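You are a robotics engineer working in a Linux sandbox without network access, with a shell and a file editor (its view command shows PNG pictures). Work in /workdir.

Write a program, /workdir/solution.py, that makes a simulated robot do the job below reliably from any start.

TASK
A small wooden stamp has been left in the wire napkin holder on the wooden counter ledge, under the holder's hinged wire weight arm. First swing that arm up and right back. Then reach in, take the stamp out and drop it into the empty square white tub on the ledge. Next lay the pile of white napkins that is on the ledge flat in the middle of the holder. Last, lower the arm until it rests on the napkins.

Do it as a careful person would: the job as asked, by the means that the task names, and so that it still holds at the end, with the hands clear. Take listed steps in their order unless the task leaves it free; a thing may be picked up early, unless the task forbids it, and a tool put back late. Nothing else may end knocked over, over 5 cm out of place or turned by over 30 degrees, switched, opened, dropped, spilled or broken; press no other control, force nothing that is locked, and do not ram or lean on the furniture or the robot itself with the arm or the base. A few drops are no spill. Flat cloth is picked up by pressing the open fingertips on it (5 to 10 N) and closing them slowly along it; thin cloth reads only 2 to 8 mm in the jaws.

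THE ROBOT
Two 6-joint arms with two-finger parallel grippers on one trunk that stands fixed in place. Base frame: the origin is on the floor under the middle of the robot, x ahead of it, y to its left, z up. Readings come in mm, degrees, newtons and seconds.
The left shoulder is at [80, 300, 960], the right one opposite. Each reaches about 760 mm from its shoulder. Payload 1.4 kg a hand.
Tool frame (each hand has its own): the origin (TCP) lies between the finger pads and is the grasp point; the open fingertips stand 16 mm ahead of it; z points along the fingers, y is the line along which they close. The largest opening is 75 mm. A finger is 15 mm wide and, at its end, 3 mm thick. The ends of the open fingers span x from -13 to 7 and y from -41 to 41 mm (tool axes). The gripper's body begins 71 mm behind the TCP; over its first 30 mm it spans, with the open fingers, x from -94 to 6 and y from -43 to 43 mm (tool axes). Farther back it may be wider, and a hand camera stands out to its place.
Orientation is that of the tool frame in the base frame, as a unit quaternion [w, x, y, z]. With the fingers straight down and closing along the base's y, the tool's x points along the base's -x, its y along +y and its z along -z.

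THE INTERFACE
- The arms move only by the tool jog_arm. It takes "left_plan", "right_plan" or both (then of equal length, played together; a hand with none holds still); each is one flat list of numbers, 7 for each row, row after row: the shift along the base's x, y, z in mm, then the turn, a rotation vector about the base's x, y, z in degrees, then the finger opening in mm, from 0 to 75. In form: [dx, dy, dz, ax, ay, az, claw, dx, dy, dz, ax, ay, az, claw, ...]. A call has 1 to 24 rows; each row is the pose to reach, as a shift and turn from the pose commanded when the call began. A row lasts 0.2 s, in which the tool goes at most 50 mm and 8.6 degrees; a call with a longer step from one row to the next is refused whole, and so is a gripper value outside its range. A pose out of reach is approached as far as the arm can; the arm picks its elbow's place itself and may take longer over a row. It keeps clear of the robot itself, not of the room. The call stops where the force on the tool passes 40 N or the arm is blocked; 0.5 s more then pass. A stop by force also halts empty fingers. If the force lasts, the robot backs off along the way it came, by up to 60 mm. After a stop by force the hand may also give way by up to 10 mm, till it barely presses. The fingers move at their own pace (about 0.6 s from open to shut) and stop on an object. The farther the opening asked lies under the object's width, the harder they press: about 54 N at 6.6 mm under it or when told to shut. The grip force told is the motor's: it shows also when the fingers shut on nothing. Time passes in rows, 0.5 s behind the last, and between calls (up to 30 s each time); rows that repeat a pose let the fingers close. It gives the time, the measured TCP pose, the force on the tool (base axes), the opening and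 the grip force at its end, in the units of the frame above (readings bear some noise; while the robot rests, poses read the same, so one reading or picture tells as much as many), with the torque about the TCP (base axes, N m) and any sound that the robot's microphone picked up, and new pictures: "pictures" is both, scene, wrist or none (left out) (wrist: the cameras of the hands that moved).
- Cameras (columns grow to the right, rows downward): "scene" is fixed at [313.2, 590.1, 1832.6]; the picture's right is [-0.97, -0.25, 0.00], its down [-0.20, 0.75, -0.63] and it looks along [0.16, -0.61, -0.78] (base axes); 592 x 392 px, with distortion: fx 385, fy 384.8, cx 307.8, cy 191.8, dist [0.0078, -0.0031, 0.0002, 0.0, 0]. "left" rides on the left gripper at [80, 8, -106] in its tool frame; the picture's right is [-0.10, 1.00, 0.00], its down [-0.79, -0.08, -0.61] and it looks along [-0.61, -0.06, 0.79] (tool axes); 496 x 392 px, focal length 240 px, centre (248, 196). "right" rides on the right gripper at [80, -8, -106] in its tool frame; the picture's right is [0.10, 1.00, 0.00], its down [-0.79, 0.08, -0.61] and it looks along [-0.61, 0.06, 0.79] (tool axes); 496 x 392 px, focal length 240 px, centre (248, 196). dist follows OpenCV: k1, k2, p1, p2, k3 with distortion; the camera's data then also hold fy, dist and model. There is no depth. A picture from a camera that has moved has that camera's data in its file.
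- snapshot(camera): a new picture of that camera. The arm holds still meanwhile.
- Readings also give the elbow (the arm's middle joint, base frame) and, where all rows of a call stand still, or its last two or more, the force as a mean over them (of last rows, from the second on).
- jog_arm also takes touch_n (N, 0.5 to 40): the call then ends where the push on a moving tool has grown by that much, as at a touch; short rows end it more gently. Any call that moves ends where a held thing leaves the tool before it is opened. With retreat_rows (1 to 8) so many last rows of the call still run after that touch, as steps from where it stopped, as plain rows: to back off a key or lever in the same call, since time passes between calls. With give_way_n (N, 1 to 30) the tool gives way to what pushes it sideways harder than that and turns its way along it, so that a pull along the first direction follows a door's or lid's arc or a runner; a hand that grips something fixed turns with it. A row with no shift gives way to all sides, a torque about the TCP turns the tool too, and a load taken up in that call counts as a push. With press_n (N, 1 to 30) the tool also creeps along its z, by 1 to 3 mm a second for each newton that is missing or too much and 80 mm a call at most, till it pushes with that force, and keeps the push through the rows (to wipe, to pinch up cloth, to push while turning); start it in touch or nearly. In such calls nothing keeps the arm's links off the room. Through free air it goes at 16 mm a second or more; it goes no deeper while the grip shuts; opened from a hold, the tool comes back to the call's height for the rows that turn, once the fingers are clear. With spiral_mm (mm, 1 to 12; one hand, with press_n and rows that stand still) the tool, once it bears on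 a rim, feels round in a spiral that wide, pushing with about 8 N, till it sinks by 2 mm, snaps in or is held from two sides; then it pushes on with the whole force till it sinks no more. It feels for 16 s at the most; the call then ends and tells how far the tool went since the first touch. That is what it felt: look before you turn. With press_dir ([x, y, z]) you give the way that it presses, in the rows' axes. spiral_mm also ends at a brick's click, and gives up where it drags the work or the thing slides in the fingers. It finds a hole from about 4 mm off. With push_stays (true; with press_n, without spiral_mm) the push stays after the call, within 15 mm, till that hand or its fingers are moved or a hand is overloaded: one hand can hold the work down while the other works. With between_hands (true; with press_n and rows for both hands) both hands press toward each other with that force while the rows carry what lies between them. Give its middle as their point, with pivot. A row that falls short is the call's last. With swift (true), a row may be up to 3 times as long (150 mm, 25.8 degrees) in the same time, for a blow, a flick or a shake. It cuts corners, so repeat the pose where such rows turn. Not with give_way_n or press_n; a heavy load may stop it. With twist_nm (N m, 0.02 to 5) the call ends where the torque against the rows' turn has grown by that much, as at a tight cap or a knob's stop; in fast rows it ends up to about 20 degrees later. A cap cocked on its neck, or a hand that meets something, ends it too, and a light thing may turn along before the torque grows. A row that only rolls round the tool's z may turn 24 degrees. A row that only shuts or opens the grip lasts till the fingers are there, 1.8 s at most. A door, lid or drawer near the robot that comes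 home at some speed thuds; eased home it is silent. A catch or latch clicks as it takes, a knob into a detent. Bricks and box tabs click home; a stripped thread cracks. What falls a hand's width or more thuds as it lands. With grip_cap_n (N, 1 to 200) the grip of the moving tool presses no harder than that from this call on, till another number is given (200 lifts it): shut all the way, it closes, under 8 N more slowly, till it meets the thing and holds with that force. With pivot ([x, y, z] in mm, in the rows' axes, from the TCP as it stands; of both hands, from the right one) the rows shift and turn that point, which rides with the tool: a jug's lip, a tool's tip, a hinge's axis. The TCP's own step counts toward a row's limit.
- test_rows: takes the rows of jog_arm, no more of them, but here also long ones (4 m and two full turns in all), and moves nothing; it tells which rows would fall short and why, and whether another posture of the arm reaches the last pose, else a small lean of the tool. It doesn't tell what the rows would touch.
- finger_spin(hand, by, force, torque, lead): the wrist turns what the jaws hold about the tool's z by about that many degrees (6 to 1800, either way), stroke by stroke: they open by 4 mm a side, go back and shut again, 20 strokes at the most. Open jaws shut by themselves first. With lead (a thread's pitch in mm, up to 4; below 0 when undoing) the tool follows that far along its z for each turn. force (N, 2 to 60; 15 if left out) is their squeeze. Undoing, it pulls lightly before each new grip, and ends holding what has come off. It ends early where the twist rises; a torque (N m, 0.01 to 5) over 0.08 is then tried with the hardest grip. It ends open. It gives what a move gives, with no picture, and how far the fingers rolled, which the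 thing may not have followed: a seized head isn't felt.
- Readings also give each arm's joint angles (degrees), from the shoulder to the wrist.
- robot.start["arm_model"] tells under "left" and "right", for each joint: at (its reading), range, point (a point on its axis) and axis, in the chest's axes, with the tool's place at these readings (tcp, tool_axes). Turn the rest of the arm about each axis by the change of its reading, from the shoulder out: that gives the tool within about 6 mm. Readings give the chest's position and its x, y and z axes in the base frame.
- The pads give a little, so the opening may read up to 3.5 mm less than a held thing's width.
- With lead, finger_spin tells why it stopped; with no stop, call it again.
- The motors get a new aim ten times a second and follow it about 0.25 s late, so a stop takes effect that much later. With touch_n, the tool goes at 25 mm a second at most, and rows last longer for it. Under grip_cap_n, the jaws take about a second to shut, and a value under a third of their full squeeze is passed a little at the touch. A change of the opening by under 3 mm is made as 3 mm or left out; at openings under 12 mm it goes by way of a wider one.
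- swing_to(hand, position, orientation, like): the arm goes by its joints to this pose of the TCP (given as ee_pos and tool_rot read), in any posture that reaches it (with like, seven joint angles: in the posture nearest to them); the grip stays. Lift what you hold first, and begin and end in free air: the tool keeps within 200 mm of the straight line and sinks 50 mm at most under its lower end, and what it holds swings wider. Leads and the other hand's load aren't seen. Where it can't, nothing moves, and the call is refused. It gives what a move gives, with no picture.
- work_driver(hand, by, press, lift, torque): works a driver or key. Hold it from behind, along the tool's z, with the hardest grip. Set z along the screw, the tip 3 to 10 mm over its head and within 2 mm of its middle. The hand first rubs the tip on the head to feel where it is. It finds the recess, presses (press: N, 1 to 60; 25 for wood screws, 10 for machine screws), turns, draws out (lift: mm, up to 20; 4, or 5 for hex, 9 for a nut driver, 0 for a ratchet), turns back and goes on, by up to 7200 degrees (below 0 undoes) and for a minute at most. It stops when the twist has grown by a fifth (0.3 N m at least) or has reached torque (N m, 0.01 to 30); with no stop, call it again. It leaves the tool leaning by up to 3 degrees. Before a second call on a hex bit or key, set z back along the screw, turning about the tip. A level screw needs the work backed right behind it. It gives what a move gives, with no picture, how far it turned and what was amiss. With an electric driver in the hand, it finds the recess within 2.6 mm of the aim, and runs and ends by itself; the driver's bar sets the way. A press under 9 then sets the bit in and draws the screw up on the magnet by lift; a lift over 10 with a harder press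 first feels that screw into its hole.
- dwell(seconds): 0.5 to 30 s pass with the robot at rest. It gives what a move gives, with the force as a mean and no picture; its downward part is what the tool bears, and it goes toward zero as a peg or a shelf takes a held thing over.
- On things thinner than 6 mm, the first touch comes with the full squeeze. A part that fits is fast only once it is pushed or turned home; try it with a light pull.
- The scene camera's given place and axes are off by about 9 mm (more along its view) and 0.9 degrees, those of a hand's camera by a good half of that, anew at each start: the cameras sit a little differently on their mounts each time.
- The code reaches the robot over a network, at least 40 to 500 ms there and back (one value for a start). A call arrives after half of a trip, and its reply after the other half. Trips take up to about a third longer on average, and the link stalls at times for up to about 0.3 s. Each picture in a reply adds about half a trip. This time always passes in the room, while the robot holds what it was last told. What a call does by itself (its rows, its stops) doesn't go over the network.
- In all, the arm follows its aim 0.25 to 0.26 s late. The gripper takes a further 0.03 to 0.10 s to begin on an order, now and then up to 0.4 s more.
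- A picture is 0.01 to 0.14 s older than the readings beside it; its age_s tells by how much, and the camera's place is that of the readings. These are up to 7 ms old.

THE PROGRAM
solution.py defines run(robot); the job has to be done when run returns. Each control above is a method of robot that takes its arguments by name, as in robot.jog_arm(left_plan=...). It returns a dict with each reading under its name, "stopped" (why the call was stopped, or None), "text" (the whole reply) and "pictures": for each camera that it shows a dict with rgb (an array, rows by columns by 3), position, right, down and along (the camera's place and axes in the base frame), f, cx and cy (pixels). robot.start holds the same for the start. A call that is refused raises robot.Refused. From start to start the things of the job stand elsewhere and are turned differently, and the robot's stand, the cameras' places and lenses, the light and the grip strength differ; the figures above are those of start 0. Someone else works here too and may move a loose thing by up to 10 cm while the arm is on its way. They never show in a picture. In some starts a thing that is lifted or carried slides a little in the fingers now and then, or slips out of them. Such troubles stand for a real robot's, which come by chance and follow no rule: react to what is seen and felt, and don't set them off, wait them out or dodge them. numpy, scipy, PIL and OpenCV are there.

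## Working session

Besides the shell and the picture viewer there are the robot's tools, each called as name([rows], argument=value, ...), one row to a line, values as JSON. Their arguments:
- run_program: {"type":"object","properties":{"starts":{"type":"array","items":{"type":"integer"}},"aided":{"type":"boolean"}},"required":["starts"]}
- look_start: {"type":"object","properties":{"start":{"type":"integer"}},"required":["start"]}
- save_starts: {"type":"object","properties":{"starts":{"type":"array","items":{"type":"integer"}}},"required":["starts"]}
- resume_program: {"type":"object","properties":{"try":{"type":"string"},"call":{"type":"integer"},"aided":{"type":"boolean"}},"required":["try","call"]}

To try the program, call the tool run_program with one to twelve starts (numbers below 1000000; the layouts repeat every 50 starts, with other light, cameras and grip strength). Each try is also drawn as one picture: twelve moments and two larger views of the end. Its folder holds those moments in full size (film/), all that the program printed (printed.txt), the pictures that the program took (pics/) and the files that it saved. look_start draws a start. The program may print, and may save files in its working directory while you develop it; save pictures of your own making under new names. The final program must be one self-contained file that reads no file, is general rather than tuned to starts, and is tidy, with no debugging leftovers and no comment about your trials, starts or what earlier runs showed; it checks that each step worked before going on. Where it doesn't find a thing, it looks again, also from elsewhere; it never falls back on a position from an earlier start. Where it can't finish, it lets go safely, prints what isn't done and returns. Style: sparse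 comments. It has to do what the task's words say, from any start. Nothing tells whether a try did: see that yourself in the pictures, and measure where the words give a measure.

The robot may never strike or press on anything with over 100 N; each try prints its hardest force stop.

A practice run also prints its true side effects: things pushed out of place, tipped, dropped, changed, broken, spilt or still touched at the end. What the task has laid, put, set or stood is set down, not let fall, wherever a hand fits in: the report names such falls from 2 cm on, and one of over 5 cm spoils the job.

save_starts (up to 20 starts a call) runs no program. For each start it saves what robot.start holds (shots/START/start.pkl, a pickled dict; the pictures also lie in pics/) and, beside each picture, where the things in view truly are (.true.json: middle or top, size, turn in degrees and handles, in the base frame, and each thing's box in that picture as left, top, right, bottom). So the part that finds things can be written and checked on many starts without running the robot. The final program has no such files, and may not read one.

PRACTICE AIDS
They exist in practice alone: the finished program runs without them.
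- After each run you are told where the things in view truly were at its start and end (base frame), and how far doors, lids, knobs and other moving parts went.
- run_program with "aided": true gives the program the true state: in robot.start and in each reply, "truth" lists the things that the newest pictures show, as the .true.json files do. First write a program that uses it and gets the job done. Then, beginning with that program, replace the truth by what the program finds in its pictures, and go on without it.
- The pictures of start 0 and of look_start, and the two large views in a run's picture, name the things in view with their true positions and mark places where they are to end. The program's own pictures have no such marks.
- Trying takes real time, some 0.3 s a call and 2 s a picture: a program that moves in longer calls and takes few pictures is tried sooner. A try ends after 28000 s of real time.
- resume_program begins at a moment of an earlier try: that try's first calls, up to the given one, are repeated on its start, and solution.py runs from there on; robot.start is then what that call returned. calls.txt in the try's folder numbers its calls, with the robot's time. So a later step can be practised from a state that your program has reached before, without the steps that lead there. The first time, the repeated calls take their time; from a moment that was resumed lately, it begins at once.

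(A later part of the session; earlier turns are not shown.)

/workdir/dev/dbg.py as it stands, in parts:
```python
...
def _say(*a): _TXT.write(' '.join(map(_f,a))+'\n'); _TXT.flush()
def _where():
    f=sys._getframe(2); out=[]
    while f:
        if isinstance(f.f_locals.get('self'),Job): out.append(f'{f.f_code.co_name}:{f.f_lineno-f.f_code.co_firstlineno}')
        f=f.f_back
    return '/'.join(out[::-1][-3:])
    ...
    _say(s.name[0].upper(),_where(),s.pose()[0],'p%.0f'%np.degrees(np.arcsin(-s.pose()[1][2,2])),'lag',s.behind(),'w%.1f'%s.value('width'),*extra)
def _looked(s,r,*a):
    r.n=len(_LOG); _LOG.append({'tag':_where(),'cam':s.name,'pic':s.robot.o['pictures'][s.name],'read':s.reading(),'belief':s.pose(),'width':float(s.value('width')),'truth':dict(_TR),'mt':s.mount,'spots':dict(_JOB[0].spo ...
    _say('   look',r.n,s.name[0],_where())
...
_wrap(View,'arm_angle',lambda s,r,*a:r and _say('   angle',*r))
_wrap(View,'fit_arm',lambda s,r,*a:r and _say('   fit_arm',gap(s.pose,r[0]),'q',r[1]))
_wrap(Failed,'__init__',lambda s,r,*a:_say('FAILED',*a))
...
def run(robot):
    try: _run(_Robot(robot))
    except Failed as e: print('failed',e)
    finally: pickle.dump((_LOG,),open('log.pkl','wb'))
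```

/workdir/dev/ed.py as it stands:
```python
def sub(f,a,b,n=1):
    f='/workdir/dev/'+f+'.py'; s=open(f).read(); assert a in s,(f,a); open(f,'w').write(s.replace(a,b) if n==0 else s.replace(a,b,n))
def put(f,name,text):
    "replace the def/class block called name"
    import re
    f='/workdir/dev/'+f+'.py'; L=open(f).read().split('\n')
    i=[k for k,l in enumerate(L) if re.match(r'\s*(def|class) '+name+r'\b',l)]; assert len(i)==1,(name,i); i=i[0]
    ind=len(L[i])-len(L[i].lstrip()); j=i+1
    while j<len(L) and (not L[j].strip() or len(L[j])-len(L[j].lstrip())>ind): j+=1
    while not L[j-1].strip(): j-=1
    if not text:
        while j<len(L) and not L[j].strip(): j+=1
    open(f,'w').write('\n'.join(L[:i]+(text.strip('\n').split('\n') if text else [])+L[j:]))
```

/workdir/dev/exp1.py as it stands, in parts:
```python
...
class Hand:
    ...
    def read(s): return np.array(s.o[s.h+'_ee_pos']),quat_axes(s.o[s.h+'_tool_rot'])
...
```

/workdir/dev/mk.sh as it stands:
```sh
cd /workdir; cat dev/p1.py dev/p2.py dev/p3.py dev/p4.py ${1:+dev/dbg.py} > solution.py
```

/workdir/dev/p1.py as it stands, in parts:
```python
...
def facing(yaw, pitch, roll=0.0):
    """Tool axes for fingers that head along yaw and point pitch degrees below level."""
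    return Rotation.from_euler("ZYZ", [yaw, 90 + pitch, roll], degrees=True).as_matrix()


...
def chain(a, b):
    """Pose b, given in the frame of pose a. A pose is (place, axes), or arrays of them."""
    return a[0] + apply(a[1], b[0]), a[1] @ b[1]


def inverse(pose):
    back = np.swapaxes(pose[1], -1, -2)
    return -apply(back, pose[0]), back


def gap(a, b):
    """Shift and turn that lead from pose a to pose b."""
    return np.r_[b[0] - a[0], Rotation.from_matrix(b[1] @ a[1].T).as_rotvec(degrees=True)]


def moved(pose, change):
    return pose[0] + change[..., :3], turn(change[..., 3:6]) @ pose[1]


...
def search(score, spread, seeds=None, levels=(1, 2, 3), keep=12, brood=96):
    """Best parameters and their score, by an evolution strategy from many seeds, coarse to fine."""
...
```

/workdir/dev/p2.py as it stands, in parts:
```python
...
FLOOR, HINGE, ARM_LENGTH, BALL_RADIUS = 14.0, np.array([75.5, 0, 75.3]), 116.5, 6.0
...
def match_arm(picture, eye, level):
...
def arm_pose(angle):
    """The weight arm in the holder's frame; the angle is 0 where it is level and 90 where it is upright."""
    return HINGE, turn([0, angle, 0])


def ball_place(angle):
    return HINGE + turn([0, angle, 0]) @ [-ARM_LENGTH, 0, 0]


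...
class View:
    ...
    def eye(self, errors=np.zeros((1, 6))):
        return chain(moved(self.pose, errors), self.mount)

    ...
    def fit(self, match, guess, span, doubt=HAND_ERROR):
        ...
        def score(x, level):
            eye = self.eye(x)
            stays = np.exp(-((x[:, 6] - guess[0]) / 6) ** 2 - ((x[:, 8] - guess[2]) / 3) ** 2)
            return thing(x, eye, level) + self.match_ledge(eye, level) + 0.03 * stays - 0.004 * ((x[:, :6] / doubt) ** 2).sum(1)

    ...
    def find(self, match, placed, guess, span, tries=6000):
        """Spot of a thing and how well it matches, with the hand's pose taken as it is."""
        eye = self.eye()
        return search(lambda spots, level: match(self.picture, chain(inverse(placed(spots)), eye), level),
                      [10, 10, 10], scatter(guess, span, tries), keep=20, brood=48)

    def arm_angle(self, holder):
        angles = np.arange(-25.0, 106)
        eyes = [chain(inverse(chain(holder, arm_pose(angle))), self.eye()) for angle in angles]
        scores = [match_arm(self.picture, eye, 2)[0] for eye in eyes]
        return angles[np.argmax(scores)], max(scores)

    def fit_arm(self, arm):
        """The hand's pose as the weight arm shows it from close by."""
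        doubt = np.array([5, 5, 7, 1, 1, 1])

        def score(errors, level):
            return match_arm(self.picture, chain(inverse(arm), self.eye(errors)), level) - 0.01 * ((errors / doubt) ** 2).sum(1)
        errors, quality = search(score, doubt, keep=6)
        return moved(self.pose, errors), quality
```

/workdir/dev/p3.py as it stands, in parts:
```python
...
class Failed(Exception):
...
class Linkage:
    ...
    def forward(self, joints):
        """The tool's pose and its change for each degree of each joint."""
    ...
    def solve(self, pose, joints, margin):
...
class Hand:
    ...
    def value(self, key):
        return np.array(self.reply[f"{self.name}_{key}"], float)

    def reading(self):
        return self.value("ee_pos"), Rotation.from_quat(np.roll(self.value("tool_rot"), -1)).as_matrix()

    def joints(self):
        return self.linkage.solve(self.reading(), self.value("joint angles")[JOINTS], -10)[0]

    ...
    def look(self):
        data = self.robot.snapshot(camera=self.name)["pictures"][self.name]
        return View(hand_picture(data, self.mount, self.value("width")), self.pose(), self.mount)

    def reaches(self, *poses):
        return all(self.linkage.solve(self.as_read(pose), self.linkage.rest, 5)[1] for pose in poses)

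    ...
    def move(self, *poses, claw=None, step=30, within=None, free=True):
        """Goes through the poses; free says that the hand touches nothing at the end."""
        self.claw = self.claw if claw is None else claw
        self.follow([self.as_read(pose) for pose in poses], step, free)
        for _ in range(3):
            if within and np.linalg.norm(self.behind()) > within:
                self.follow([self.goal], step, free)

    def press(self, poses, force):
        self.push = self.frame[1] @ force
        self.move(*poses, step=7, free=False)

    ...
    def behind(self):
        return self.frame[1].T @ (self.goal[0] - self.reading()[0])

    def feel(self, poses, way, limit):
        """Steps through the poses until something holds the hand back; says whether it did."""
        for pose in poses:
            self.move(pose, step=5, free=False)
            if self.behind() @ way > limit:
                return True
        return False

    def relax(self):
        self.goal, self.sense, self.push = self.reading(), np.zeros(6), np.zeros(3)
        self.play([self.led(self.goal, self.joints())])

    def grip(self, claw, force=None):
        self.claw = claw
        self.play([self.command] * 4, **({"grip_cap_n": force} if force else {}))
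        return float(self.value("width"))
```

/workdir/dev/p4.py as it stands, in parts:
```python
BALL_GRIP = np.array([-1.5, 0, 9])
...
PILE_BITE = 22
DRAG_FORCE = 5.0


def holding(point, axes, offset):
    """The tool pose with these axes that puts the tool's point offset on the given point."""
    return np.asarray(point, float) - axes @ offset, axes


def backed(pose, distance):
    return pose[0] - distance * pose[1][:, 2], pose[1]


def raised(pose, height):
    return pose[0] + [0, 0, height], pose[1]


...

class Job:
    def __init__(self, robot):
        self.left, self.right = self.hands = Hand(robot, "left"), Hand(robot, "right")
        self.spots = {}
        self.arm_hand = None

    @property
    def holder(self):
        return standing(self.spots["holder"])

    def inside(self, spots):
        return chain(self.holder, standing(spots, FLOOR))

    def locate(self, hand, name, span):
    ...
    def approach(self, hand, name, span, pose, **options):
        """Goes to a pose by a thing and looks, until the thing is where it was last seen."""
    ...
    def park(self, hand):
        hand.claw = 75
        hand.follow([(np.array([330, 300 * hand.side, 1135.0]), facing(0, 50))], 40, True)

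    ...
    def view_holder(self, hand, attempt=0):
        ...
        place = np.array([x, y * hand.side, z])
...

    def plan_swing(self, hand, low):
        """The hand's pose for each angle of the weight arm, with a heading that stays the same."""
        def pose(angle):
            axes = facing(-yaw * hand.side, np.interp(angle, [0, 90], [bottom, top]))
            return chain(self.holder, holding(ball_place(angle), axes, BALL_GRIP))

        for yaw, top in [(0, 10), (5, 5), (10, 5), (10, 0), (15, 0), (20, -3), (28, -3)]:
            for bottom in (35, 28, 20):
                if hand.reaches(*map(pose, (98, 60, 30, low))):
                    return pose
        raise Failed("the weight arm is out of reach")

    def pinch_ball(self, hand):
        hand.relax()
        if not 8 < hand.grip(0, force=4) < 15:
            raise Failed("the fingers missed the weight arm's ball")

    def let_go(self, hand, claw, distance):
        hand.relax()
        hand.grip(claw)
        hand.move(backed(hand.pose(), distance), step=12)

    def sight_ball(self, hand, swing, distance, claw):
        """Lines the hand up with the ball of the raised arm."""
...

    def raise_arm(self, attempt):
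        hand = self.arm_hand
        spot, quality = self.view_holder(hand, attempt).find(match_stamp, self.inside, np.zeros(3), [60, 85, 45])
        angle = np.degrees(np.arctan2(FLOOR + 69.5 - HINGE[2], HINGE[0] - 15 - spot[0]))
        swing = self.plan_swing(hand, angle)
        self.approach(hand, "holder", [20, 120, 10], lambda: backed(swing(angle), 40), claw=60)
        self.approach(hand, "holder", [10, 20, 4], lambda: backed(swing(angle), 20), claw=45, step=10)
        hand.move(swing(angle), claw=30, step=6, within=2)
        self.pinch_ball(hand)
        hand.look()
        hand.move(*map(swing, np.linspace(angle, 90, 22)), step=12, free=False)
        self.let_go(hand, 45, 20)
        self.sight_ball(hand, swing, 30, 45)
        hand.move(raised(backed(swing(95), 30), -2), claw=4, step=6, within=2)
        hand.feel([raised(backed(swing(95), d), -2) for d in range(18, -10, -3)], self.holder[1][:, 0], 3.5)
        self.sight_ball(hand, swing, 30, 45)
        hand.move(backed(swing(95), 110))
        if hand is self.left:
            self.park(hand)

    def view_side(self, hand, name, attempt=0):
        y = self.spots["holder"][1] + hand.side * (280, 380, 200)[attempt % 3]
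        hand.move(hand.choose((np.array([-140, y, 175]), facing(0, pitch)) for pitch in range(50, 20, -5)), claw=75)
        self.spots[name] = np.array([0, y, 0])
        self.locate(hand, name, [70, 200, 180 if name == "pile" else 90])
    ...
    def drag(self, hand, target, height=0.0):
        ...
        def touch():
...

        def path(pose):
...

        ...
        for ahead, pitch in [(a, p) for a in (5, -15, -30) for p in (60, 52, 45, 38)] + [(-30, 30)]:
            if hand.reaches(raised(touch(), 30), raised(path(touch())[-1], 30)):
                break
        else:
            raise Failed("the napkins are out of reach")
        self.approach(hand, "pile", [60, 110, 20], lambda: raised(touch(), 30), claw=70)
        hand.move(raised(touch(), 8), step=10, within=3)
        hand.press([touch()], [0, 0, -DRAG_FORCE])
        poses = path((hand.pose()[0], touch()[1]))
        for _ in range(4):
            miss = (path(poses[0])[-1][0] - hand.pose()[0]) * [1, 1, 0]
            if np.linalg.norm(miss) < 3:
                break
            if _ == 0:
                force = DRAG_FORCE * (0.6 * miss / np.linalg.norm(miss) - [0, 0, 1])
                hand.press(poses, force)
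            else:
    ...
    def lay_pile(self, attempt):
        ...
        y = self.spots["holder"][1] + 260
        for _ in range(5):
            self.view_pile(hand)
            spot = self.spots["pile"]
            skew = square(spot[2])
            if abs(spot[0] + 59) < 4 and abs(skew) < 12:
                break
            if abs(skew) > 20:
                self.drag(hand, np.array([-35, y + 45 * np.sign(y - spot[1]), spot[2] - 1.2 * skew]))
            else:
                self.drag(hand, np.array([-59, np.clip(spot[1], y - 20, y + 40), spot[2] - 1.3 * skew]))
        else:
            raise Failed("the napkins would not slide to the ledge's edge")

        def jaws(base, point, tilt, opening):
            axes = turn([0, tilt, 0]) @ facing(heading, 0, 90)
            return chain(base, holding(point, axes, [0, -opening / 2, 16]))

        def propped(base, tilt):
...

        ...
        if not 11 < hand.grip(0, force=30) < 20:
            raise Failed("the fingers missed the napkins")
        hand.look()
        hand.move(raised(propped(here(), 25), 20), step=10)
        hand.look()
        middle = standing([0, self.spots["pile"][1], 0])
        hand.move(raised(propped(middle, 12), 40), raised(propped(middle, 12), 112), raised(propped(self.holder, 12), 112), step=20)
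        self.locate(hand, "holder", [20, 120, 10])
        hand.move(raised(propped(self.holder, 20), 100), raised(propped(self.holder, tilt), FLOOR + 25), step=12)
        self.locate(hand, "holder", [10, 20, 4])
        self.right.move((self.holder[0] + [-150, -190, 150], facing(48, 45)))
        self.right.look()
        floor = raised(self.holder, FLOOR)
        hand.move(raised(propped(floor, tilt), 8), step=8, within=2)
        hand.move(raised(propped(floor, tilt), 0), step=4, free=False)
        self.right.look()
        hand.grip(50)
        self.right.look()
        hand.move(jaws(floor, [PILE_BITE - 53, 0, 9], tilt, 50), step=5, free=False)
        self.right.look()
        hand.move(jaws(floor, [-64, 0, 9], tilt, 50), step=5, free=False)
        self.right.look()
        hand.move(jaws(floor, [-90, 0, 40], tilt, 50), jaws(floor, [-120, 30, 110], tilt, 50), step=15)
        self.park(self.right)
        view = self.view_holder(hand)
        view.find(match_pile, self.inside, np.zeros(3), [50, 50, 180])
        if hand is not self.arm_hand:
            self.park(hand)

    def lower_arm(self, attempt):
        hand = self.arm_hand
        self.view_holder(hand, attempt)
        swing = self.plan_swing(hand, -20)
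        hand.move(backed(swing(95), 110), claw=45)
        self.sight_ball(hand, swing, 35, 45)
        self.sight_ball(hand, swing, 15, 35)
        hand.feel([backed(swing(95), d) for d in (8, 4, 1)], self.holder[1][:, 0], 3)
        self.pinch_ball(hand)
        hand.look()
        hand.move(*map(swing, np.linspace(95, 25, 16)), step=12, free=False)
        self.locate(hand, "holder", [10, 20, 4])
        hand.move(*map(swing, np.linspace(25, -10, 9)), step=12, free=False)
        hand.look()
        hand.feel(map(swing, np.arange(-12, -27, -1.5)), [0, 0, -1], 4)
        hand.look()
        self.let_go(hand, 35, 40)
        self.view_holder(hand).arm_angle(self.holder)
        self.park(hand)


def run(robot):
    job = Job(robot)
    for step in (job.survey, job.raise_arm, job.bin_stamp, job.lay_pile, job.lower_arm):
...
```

```bash
cd /workdir && cat > dev/lg.sh <<'EOF'
# run-dir from-regex to-regex
awk -v a="$2" -v b="${3:-ZZZZ}" '$0~a{p=1} p&&$0~b{exit} p' /workdir/runs/$1/log.txt | sed -E 's/^ +look ([0-9]+) .*/ [\1]/; s/(raise_arm|lay_pile|bin_stamp|lower_arm)://; s/^ +/ /' | awk '{if($0~/^ /)printf "%s",$0; else printf "\n%s",$0}' | cut -c1-230; echo
EOF
sh dev/lg.sh 013_start2 raise_arm bin_stamp; sh dev/lg.sh 013_start2 lay_pile
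```

```text
L 2/view_holder:3 (-115 47 136) p48 lag (1.6 1.3 -1.4) w75.0 [2] fit holder (-0.2 0.7 0.8) err (0.3 0.0 0.9 0.4 0.3 0.1) q 0.84 find stamp (-0.6 -12.2 -0.7) q 0.84
L 5/approach:4 (-83 -1.1 116) p33 lag (1.1 0.6 0.4) w60.1 [3] fit holder (2.8 -0.5 -0.4) err (3.3 0.0 -0.6 -0.8 0.1 -1.1) q 0.87
L 6/approach:4 (-61 0.9 106) p33 lag (-1.0 -1.0 -0.5) w45.1 [4] fit holder (4.2 1.0 -0.6) err (0.3 -0.0 -0.3 -0.1 0.0 -0.6) q 0.89
L 7 (-45 1.7 93) p33 lag (0.8 -0.2 1.4) w29.9
L 8/pinch_ball:1 (-46 1.5 94) p33 lag (0.7 0.2 -0.7) w29.9
L 8/pinch_ball:2 (-45 1.6 94) p33 lag (0.5 0.1 -0.6) w11.7 [5] TRUE arm 90.0 holder (2.0 -1.0 46) y-0 t0 stamp (-1.0 -11.0 48) y-0 t0
L 10 (72 1.6 195) p10 lag (-1.0 -1.3 -3.2) w11.7 TRUE arm 89.9
L 11/let_go:1 (71 1.5 195) p10 lag (0.5 0.1 -0.1) w11.7 TRUE arm 90.0
L 11/let_go:2 (71 1.3 195) p10 lag (0.5 0.3 -0.3) w44.7
L 11/let_go:3 (53 0.4 193) p11 lag (-2.0 0.8 5.5) w44.7
L 12/sight_ball:2 (52 0.8 196) p10 lag (-0.9 -0.4 0.6) w44.7 [6] fit_arm (-7.3 -1.2 -11.1 1.4 0.3 -0.2) q 0.48
L 13 (49 0.9 207) p9 lag (2.0 -0.5 -11.9) w29.7
L 13 (51 0.9 194) p10 lag (-0.1 -0.5 1.1) w11.7 TRUE arm 96.2
L 14 (62 -0.4 193) p10 lag (0.7 0.8 -0.0) w4.0 TRUE arm 96.4
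L 14 (64 -0.6 192) p10 lag (2.3 0.9 -0.1) w4.2
L 14 (64 -0.6 192) p11 lag (4.9 0.9 -0.8) w4.0 TRUE arm 96.3 holder (2.0 -1.0 46) y1 t0 stamp (-0.0 -11.0 48) y1 t0
L 15/sight_ball:2 (53 -0.7 183) p12 lag (-2.1 1.1 13.7) w45.5
L 15/sight_ball:2 (52 0.1 196) p10 lag (-0.4 0.3 0.3) w45.5 [7] fit_arm (-3.1 -0.2 6.4 -0.7 0.1 -0.0) q 0.56
L 16 (-29 1.2 213) p9 lag (1.8 0.1 -2.6) w45.5
L 18/park:2 (-239 299 187) p49 lag (2.4 -0.4 -3.3) w75.0


L 2/view_side:2 (-140 289 173) p50 lag (-0.2 1.8 2.2) w75.0 [14] fit pile (-22 297 67) err (0.2 0.0 6.8 0.9 0.0 2.7) q 0.94
L 5/view_pile:4/approach:4 (-64 297 93) p58 lag (-2.9 -0.0 -2.5) w75.0 [15] fit pile (-20 295 66) err (1.4 -0.0 -1.4 -0.1 -0.0 -0.8) q 0.97
L 11/drag:15/approach:4 (-19.5 296 63) p60 lag (1.4 -0.1 -1.2) w69.1 [16] fit pile (-17.5 291 67) err (4.0 -0.0 -2.2 -1.9 -0.5 -0.7) q 0.88
L 11/drag:16 (-16.7 292 35) p60 lag (1.1 -0.4 4.4) w69.1
L 11/drag:16 (-16.1 292 40) p60 lag (0.5 0.2 -0.4) w69.1
L 11/drag:17 (-21 292 31) p61 lag (5.6 0.1 0.9) w68.9 TRUE pile (-25 224 8.0) y91 t0
L 11/drag:25 (-37 217 30) p60 lag (-1.2 7.0 0.8) w69.1
L 11/drag:28 (-38 220 30) p60 lag (-2.2 11.4 0.7) w69.1
L 11/drag:28 (-38 221 30) p60 lag (-3.0 15.2 0.2) w69.1
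L 11/drag:28 (-38 221 31) p60 lag (-3.5 18.4 -0.2) w68.9
L 11/drag:29 (-37 221 33) p59 lag (-1.3 -0.0 -2.5) w69.1
L 11/drag:30 (-35 222 66) p59 lag (-1.4 -0.3 -2.4) w69.1
L 5/view_pile:4/approach:4 (-64 291 87) p58 lag (1.5 -0.3 2.8) w75.0 [17] fit pile (-26 222 91) err (6.8 -0.0 -0.6 0.3 0.7 0.3) q 1.03
L 5/view_pile:4/approach:4 (-71 221 89) p58 lag (-0.4 1.1 0.5) w75.0 [18] fit pile (-27 218 91) err (-0.9 0.0 -0.4 -0.3 -0.8 -0.5) q 0.93
L 13/drag:15/approach:4 (-25 219 64) p60 lag (-0.1 -0.5 -2.8) w69.1 [19] fit pile (-24 222 91) err (1.7 0.0 1.1 0.4 -0.1 -1.0) q 0.84
L 13/drag:16 (-22 222 38) p60 lag (-0.2 -0.5 1.2) w69.1
L 13/drag:17 (-27 222 30) p61 lag (4.6 -0.3 1.4) w68.9 TRUE pile (-58 252 8.0) y90 t0
L 13/drag:25 (-61 252 29) p60 lag (-0.6 -1.2 0.7) w69.1
L 13/drag:29 (-60 250 31) p59 lag (-0.9 1.7 -2.0) w69.1
L 13/drag:30 (-60 249 62) p59 lag (-0.1 1.1 -0.8) w69.1
L 5/view_pile:4/approach:4 (-67 222 89) p58 lag (-2.1 0.2 0.9) w75.0 [20] fit pile (-59 251 91) err (-3.1 -0.0 1.6 0.9 0.2 1.9) q 0.66
L 5/view_pile:4/approach:4 (-104 252 90) p58 lag (-0.1 -1.0 0.4) w75.0 [21] fit pile (-59 247 91) err (2.2 0.0 -2.8 -1.4 0.0 -1.3) q 0.93
L 32 (-141 247 76) p30 lag (1.5 -0.3 -0.2) w75.0 [22] fit pile (-58 247 90) err (-1.5 0.0 2.2 -0.1 -2.1 1.0) q 1.08
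L 34 (-129 248 14.1) p25 lag (0.5 -1.2 1.8) w60.1 [23]
L 36 (-89 246 15.2) p25 lag (0.1 0.7 0.7) w60.1 [24] TRUE pile (-55 252 20.0) y90 t14
L 38 (-91 246 49) p25 lag (-0.1 1.0 -1.6) w60.1 TRUE pile (-47 252 30) y90 t26
L 39 (-91 246 51) p25 lag (0.0 1.2 -2.7) w13.0 [25] TRUE pile (-47 251 48) y90 t26
L 42 (-91 247 68) p25 lag (0.0 0.0 -0.3) w13.0 [26] TRUE pile (8.0 14.0 128) y91 t13
L 45 (-39 8.0 140) p12 lag (0.4 0.8 -0.4) w13.0 [27] fit holder (2.3 -4.7 1.3) err (-1.6 0.0 2.0 0.1 0.9 1.0) q 0.80 TRUE pile (20.0 -5.1 73) y90 t37
L 47 (-18.3 -6.4 105) p38 lag (0.9 1.2 -0.9) w13.0 [28] fit holder (2.5 -25 0.5) err (2.0 0.0 -0.4 0.0 0.8 -0.7) q 0.61 TRUE pile (20.0 -5.1 74) y90 t37
R 49 (-146 -216 148) p45 lag (-1.9 1.1 1.8) w75.0 [29] TRUE pile (21 -21 56) y90 t37
L 52 (-17.1 -25 88) p38 lag (-0.1 0.3 -1.0) w13.0 TRUE pile (23 -21 51) y90 t36
L 53 (-15.5 -25 82) p37 lag (-1.7 -0.3 -3.1) w13.0 [30] TRUE pile (18.9 -21 44) y90 t25
L 55 (-15.0 -24 82) p37 lag (-2.2 -0.8 -2.8) w49.9 [31] TRUE pile (15.9 -20 28) y89 t6
L 57 (-24 -24 50) p37 lag (-1.9 -0.8 2.8) w49.9 [32] TRUE arm 96.4 holder (1.0 -1.0 46) y-0 t0 pile (15.9 -20 22) y89 t0
L 59 (-57 -25 50) p37 lag (-2.1 0.1 2.6) w49.9 [33]
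L 61 (-114 2.5 151) p38 lag (-1.0 1.6 2.5) w49.9
R 62/park:2 (-218 -299 166) p52 lag (1.0 -0.7 -2.1) w75.0
L 63/view_holder:3 (-113 20 134) p48 lag (-0.3 -1.3 1.1) w75.0 [34] fit holder (1.1 1.8 0.6) err (-5.6 0.0 -0.5 1.4 -1.1 1.2) q 0.85 find pile (13.5 -20 88) q 0.81
L 2/view_holder:3 (-115 46 136) p48 lag (0.7 -0.5 -0.7) w75.0 [35] fit holder (1.5 -2.7 0.4) err (2.8 -0.0 -2.0 -0.8 -0.2 -1.1) q 0.84
L 4 (-31 -0.3 211) p10 lag (0.2 -2.6 -0.8) w45.1
L 5/sight_ball:2 (44 -2.8 199) p10 lag (-0.4 0.4 -1.3) w45.1 [36] fit_arm (-5.9 -4.4 -1.3 -0.7 0.2 -0.1) q 0.58
L 6/sight_ball:2 (64 -3.8 195) p10 lag (-0.4 1.5 -1.4) w35.2 [37] fit_arm (-7.4 0.5 -4.0 -0.0 0.1 0.1) q 0.53
L 7 (64 -2.6 193) p11 lag (6.0 0.4 -0.1) w35.2
L 8/pinch_ball:1 (63 -2.9 193) p11 lag (0.7 0.3 0.2) w35.2 TRUE arm 96.2 holder (2.0 -1.0 46) y-0 t0 pile (15.9 -21 22) y89 t0
L 8/pinch_ball:2 (63 -3.4 190) p11 lag (0.7 0.8 2.5) w11.0 [38] TRUE arm 31.1 holder (12.0 -2.0 46) y-0 t0 pile (26 -22 22) y89 t0
L 10 (-38 -5.3 135) p27 lag (0.9 2.3 -7.3) w11.0 [39] fit holder (2.7 -5.3 0.5) err (1.5 -0.0 5.9 -0.7 -1.0 1.4) q 0.36
FAILED the holder is not in sight
```

View /workdir/runs/013_start2/film.png

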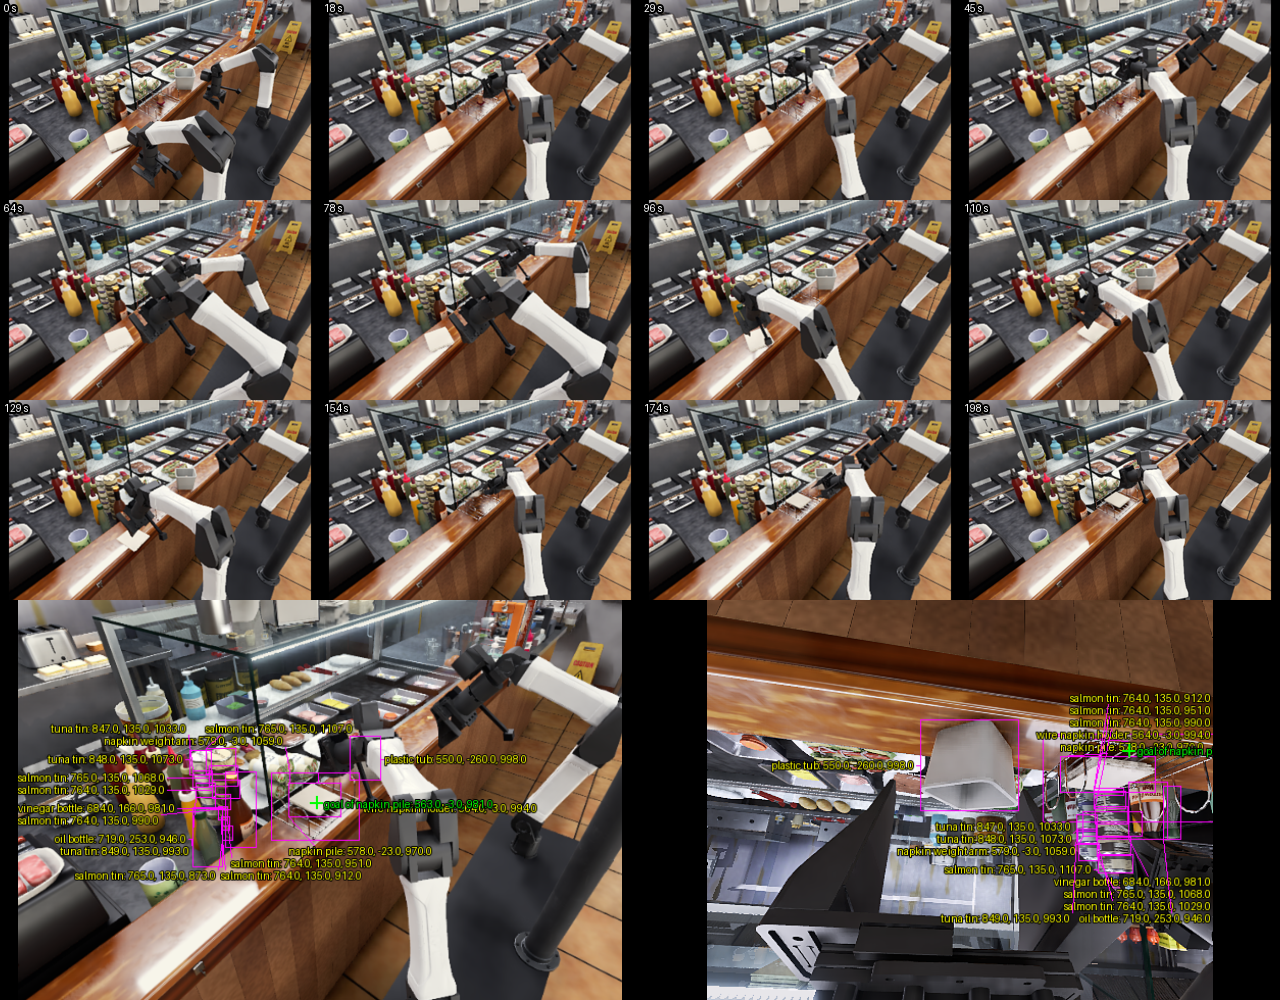

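```bash
cd /workdir && python - <<'EOF'
import sys; sys.path.insert(0,'dev')
from ed import *
sub('dbg',"def _looked(","""    J=s.linkage.forward(s.joints())[1]; _PL.append(dict(tag=_where(),hand=s.name,q=s.joints(),lead=np.linalg.solve(J,gap(s.reading(),s.command)),sense=s.sense.copy(),sag=s.sag.copy(),lag=s.behind(),J=J,w=float(s.value('width')),clock=s.reply['clock']))
_PL=[]
def _looked(""")
sub('dbg',"pickle.dump((_LOG,)","pickle.dump((_LOG,_PL)")
sub('dbg',"_say('   fit_arm',gap(s.pose,r[0]),'q',r[1])","_say('   fit_arm',r[0],'q',r[1])")
put('p2','fit_arm','''
    def fit_arm(self, arm):
        """How far the weight arm is seen from its given pose, and how well it matches."""
        doubt = np.array([0.5, 5, 7, 1, 1, 1])

        def score(errors, level):
            return match_arm(self.picture, chain(inverse(arm), self.eye(errors)), level) - 0.01 * ((errors / doubt) ** 2).sum(1)
        errors, quality = search(score, doubt, keep=6)
        return -errors[:3], quality
''')
sub('p2',"stays = np.exp(-((x[:, 6] - guess[0]) / 6) ** 2 - ((x[:, 8] - guess[2]) / 3) ** 2)","stays = np.exp(-(((x[:, 6:] - guess) / [6, 14, 3]) ** 2).sum(1))")
sub('p2',"0.03 * stays","0.05 * stays")
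put('p4','plan_swing','')
sub('p4','''class Job:''','''class Swing:
    """The hand's pose at the ball for each angle of the weight arm, with a heading that stays the same."""

    def __init__(self, job, hand, low):
        self.job, self.hand, self.top_shift = job, hand, np.zeros(3)
        for self.yaw, self.top_pitch in [(0, 10), (5, 5), (10, 5), (10, 0), (15, 0), (20, -3), (28, -3)]:
            for self.low_pitch in (35, 28, 20):
                if hand.reaches(*map(self.pose, (98, 60, 30, low))):
                    return
        raise Failed("the weight arm is out of reach")

    def pose(self, angle, back=0.0):
        axes = facing(-self.yaw * self.hand.side, np.interp(angle, [0, 90], [self.low_pitch, self.top_pitch]))
        ball = ball_place(angle) + self.top_shift * np.interp(angle, [10, 80], [0, 1])
        return backed(chain(self.job.holder, holding(ball, axes, BALL_GRIP)), back)

    def sight(self, angle, back):
        """Lines the hand up with the ball of the raised arm; says whether the arm is there."""
        self.hand.move(self.pose(angle, back), claw=45, step=12, within=3)
        shift, quality = self.hand.look().fit_arm(chain(self.job.holder, moved(arm_pose(angle), np.r_[self.top_shift, 0, 0, 0])))
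        if quality > 0.3:
            self.top_shift += shift
        return quality > 0.3

    def pinch(self):
        self.hand.relax()
        if not 8 < self.hand.grip(0, force=4) < 15:
            raise Failed("the fingers missed the weight arm's ball")

    def lead(self, start, end):
        self.hand.move(*map(self.pose, np.linspace(start, end, int(abs(end - start) / 4) + 2)), step=12, free=False)

    def let_go(self, back):
        self.hand.relax()
        self.hand.grip(35)
        self.hand.move(backed(self.hand.pose(), back), step=12)


class Job:''')
for n in ('pinch_ball','sight_ball'): put('p4',n,'')
sub('p4','''    def let_go(self, hand, claw, distance):
        hand.relax()
        hand.grip(claw)
        hand.move(backed(hand.pose(), distance), step=12)

''','')
put('p4','raise_arm','''
    def raise_arm(self, attempt):
        hand = self.arm_hand
        spot, quality = self.view_holder(hand, attempt).find(match_stamp, self.inside, np.zeros(3), [60, 85, 45])
        angle = np.degrees(np.arctan2(FLOOR + 69.5 - HINGE[2], HINGE[0] - 15 - spot[0]))
        swing = Swing(self, hand, angle)
        self.approach(hand, "holder", [20, 120, 10], lambda: swing.pose(angle, 40), claw=60)
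        self.approach(hand, "holder", [10, 10, 4], lambda: swing.pose(angle, 20), claw=45, step=10)
        hand.move(swing.pose(angle), claw=30, step=6, within=2)
        swing.pinch()
        swing.lead(angle, 90)
        swing.let_go(30)
        if not swing.sight(90, 35):
            raise Failed("the weight arm didn't stay up")
        hand.grip(4, force=30)
        hand.move(raised(swing.pose(90, 22), -2), step=6, within=2)
        hand.feel([raised(swing.pose(RIGHT_BACK, back), -2) for back in range(24, -3, -3)], self.holder[1][:, 0], 3.5)
        hand.move(swing.pose(RIGHT_BACK, 30), step=8)
        if not swing.sight(RIGHT_BACK, 45):
            raise Failed("the weight arm didn't stay back")
        hand.move(swing.pose(RIGHT_BACK, 110))
        if hand is self.left:
            self.park(hand)
''')
put('p4','lower_arm','''
    def lower_arm(self, attempt):
        hand = self.arm_hand
        self.view_holder(hand, attempt)
        swing = Swing(self, hand, -20)
        hand.move(swing.pose(RIGHT_BACK, 110), claw=45)
        if not (swing.sight(RIGHT_BACK, 40) and swing.sight(RIGHT_BACK, 20)):
            raise Failed("the weight arm is not up")
        hand.move(swing.pose(RIGHT_BACK, 12), claw=30, step=6, within=2)
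        hand.feel([swing.pose(RIGHT_BACK, back) for back in range(8, -8, -3)], self.holder[1][:, 0], 2.5)
        swing.pinch()
        hand.look()
        swing.lead(RIGHT_BACK, 25)
        hand.look()
        swing.lead(25, -10)
        hand.look()
        hand.feel(map(swing.pose, np.arange(-12, -27, -1.5)), [0, 0, -1], 4)
        hand.look()
        swing.let_go(40)
        hand.look()
        self.view_holder(hand, 1).arm_angle(self.holder)
        self.park(hand)
''')
sub('p4','DRAG_FORCE = 5.0','DRAG_FORCE = 5.0\nRIGHT_BACK = 96.5')
s=open('dev/p4.py').read(); a=s.index('        poses = path((hand.pose()[0]'); b=s.index('        hand.relax()\n        hand.shift([0, 0, 30]')
s=s[:a]+'''        way = (target - self.spots["pile"]) * [1, 1, 0]
        hand.press(path((hand.pose()[0], touch()[1])), DRAG_FORCE * (0.55 * way / np.linalg.norm(way) - [0, 0, 1]))
        self.spots["pile"] = target
'''+s[b:]; open('dev/p4.py','w').write(s)
sub('p4','spot[2] - 1.2 * skew','spot[2] - 1.1 * skew'); sub('p4','spot[2] - 1.3 * skew','spot[2] - 1.1 * skew')
sub('p4','''        self.locate(hand, "holder", [10, 20, 4])
        self.right.move((self.holder[0] + [-150, -190, 150], facing(48, 45)))
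''','')
sub('p4','        self.right.look()\n','',0)
sub('p4','        self.park(self.right)\n        view','        view')
sub('p4','''        hand.move(raised(propped(self.holder, 20), 100), raised(propped(self.holder, tilt), FLOOR + 25), step=12)
        floor = raised(self.holder, FLOOR)
''','''        floor = self.inside([-9, 0, 0])
        hand.move(raised(propped(floor, 20), 86), raised(propped(floor, tilt), 25), step=12)
''')
sub('p4','jaws(floor, [-64, 0, 9], tilt, 50)','jaws(floor, [-56, 0, 9], tilt, 50)')
EOF
sh dev/mk.sh d; python dev/show.py pics/a.png 0.7 4 013_start2:5,6,7,37,24,25,27,28,30,33,38,39
```

```text
(no output)
```

View /workdir/pics/a.png

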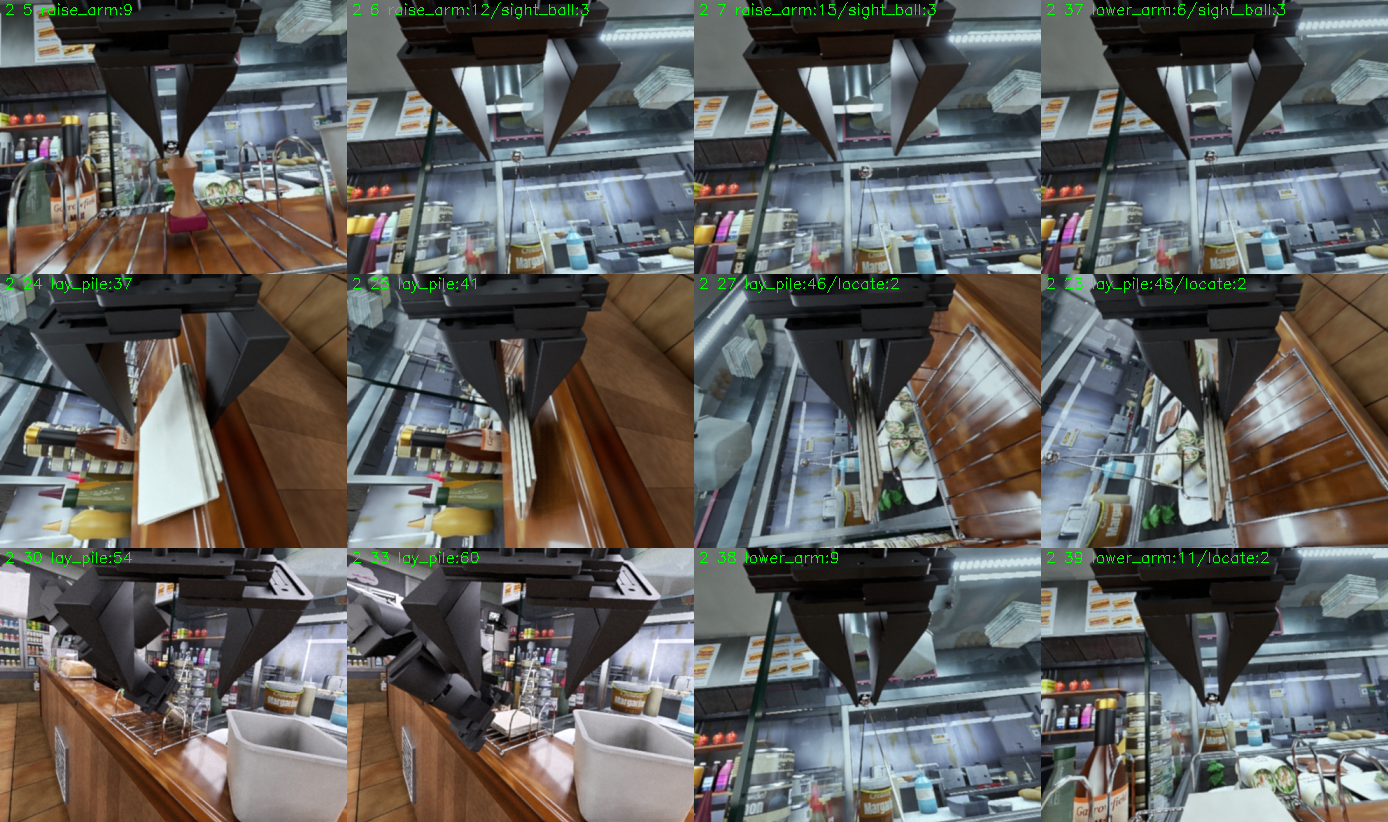

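run_program(starts=[2,0,21], aided=true)

```text
start 2: the program ran to its end; ended at 216 s after 134 calls; force stops 0; side effects: none; picture: runs/014_start2/film.png
truly, at the start (base frame, mm): napkin weight arm middle [559.0, -1.0, 1032.0], turned to 32.1 degrees (shut 0.0, open 130.0); loyalty stamp middle [550.0, -11.0, 996.0], turned 0.0 degrees; plastic tub middle [555.0, -256.0, 998.0], turned 127.0 degrees; napkin pile middle [542.0, 295.0, 956.0], turned 66.0 degrees; wire napkin holder middle [552.0, -1.0, 994.0], turned 0.0 degrees; tip tin middle [688.0, 404.0, 916.0], turned -50.0 degrees; vinegar bottle middle [684.0, 166.0, 981.0], turned -55.0 degrees; oil bottle middle [719.0, 253.0, 946.0], turned 0.0 degrees
truly, at the end (base frame, mm): napkin weight arm middle [579.0, 10.0, 1000.0], turned to 5.2 degrees (shut 0.0, open 130.0); plastic tub middle [552.0, -259.0, 998.0], turned 127.0 degrees; napkin pile middle [590.0, 11.0, 970.0], turned 90.0 degrees; wire napkin holder middle [569.0, 10.0, 994.0], turned 0.0 degrees; vinegar bottle middle [684.0, 166.0, 981.0], turned -55.0 degrees; tip tin middle [688.0, 404.0, 916.0], turned -50.0 degrees; oil bottle middle [719.0, 253.0, 946.0], turned 0.0 degrees
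truly, parts that move: napkin weight arm turns from 0 (shut) to 130 (open) degrees: 32.1 at the start, 4.9 to 119.7 on the way, 5.2 at the end

start 0: the program ran to its end; ended at 227 s after 133 calls; force stops 0; side effects: none; picture: runs/014_start0/film.png
truly, at the start (base frame, mm): napkin weight arm middle [543.0, -18.0, 1040.0], turned to 32.1 degrees (shut 0.0, open 130.0); loyalty stamp middle [535.0, -28.0, 1004.0], turned 1.0 degrees; plastic tub middle [525.0, -200.0, 1006.0], turned 83.0 degrees; napkin pile middle [526.0, 330.0, 964.0], turned 50.0 degrees; wire napkin holder middle [537.0, -18.0, 1001.0], turned 1.0 degrees; tip tin middle [669.0, 389.0, 924.0], turned -49.0 degrees; vinegar bottle middle [667.0, 151.0, 989.0], turned -54.0 degrees; oil bottle middle [701.0, 238.0, 954.0], turned 1.0 degrees
truly, at the end (base frame, mm): napkin weight arm middle [556.0, -17.0, 1008.0], turned to 5.8 degrees (shut 0.0, open 130.0); loyalty stamp middle [511.0, -200.0, 994.0], turned -4.0 degrees; plastic tub middle [526.0, -200.0, 1006.0], turned 82.0 degrees; napkin pile middle [546.0, -18.0, 978.0], turned 91.0 degrees; wire napkin holder middle [546.0, -17.0, 1001.0], turned 1.0 degrees; vinegar bottle middle [667.0, 151.0, 989.0], turned -54.0 degrees; tip tin middle [669.0, 389.0, 924.0], turned -49.0 degrees; oil bottle middle [701.0, 238.0, 954.0], turned 1.0 degrees
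truly, parts that move: napkin weight arm turns from 0 (shut) to 130 (open) degrees: 32.1 at the start, 5.8 to 120.7 on the way, 5.8 at the end

start 21: the program ran to its end; ended at 218 s after 126 calls; force stops 0; side effects: none; picture: runs/014_start21/film.png
truly, at the start (base frame, mm): napkin weight arm middle [538.0, -71.0, 1040.0], turned to 32.1 degrees (shut 0.0, open 130.0); loyalty stamp middle [529.0, -81.0, 1005.0], turned -5.0 degrees; plastic tub middle [487.0, -434.0, 1007.0], turned -123.0 degrees; napkin pile middle [566.0, 223.0, 965.0], turned -95.0 degrees; wire napkin holder middle [532.0, -71.0, 1002.0], turned -5.0 degrees; tip tin middle [702.0, 322.0, 924.0], turned -55.0 degrees; vinegar bottle middle [678.0, 85.0, 990.0], turned -60.0 degrees
truly, at the end (base frame, mm): napkin weight arm middle [550.0, -69.0, 1009.0], turned to 5.8 degrees (shut 0.0, open 130.0); loyalty stamp middle [474.0, -436.0, 995.0], turned 1.0 degrees; plastic tub middle [482.0, -440.0, 1007.0], turned -122.0 degrees; napkin pile middle [546.0, -68.0, 979.0], turned -96.0 degrees; wire napkin holder middle [540.0, -68.0, 1002.0], turned -5.0 degrees; tip tin middle [702.0, 322.0, 924.0], turned -55.0 degrees
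truly, parts that move: napkin weight arm turns from 0 (shut) to 130 (open) degrees: 32.1 at the start, 5.8 to 120.4 on the way, 5.8 at the end
```

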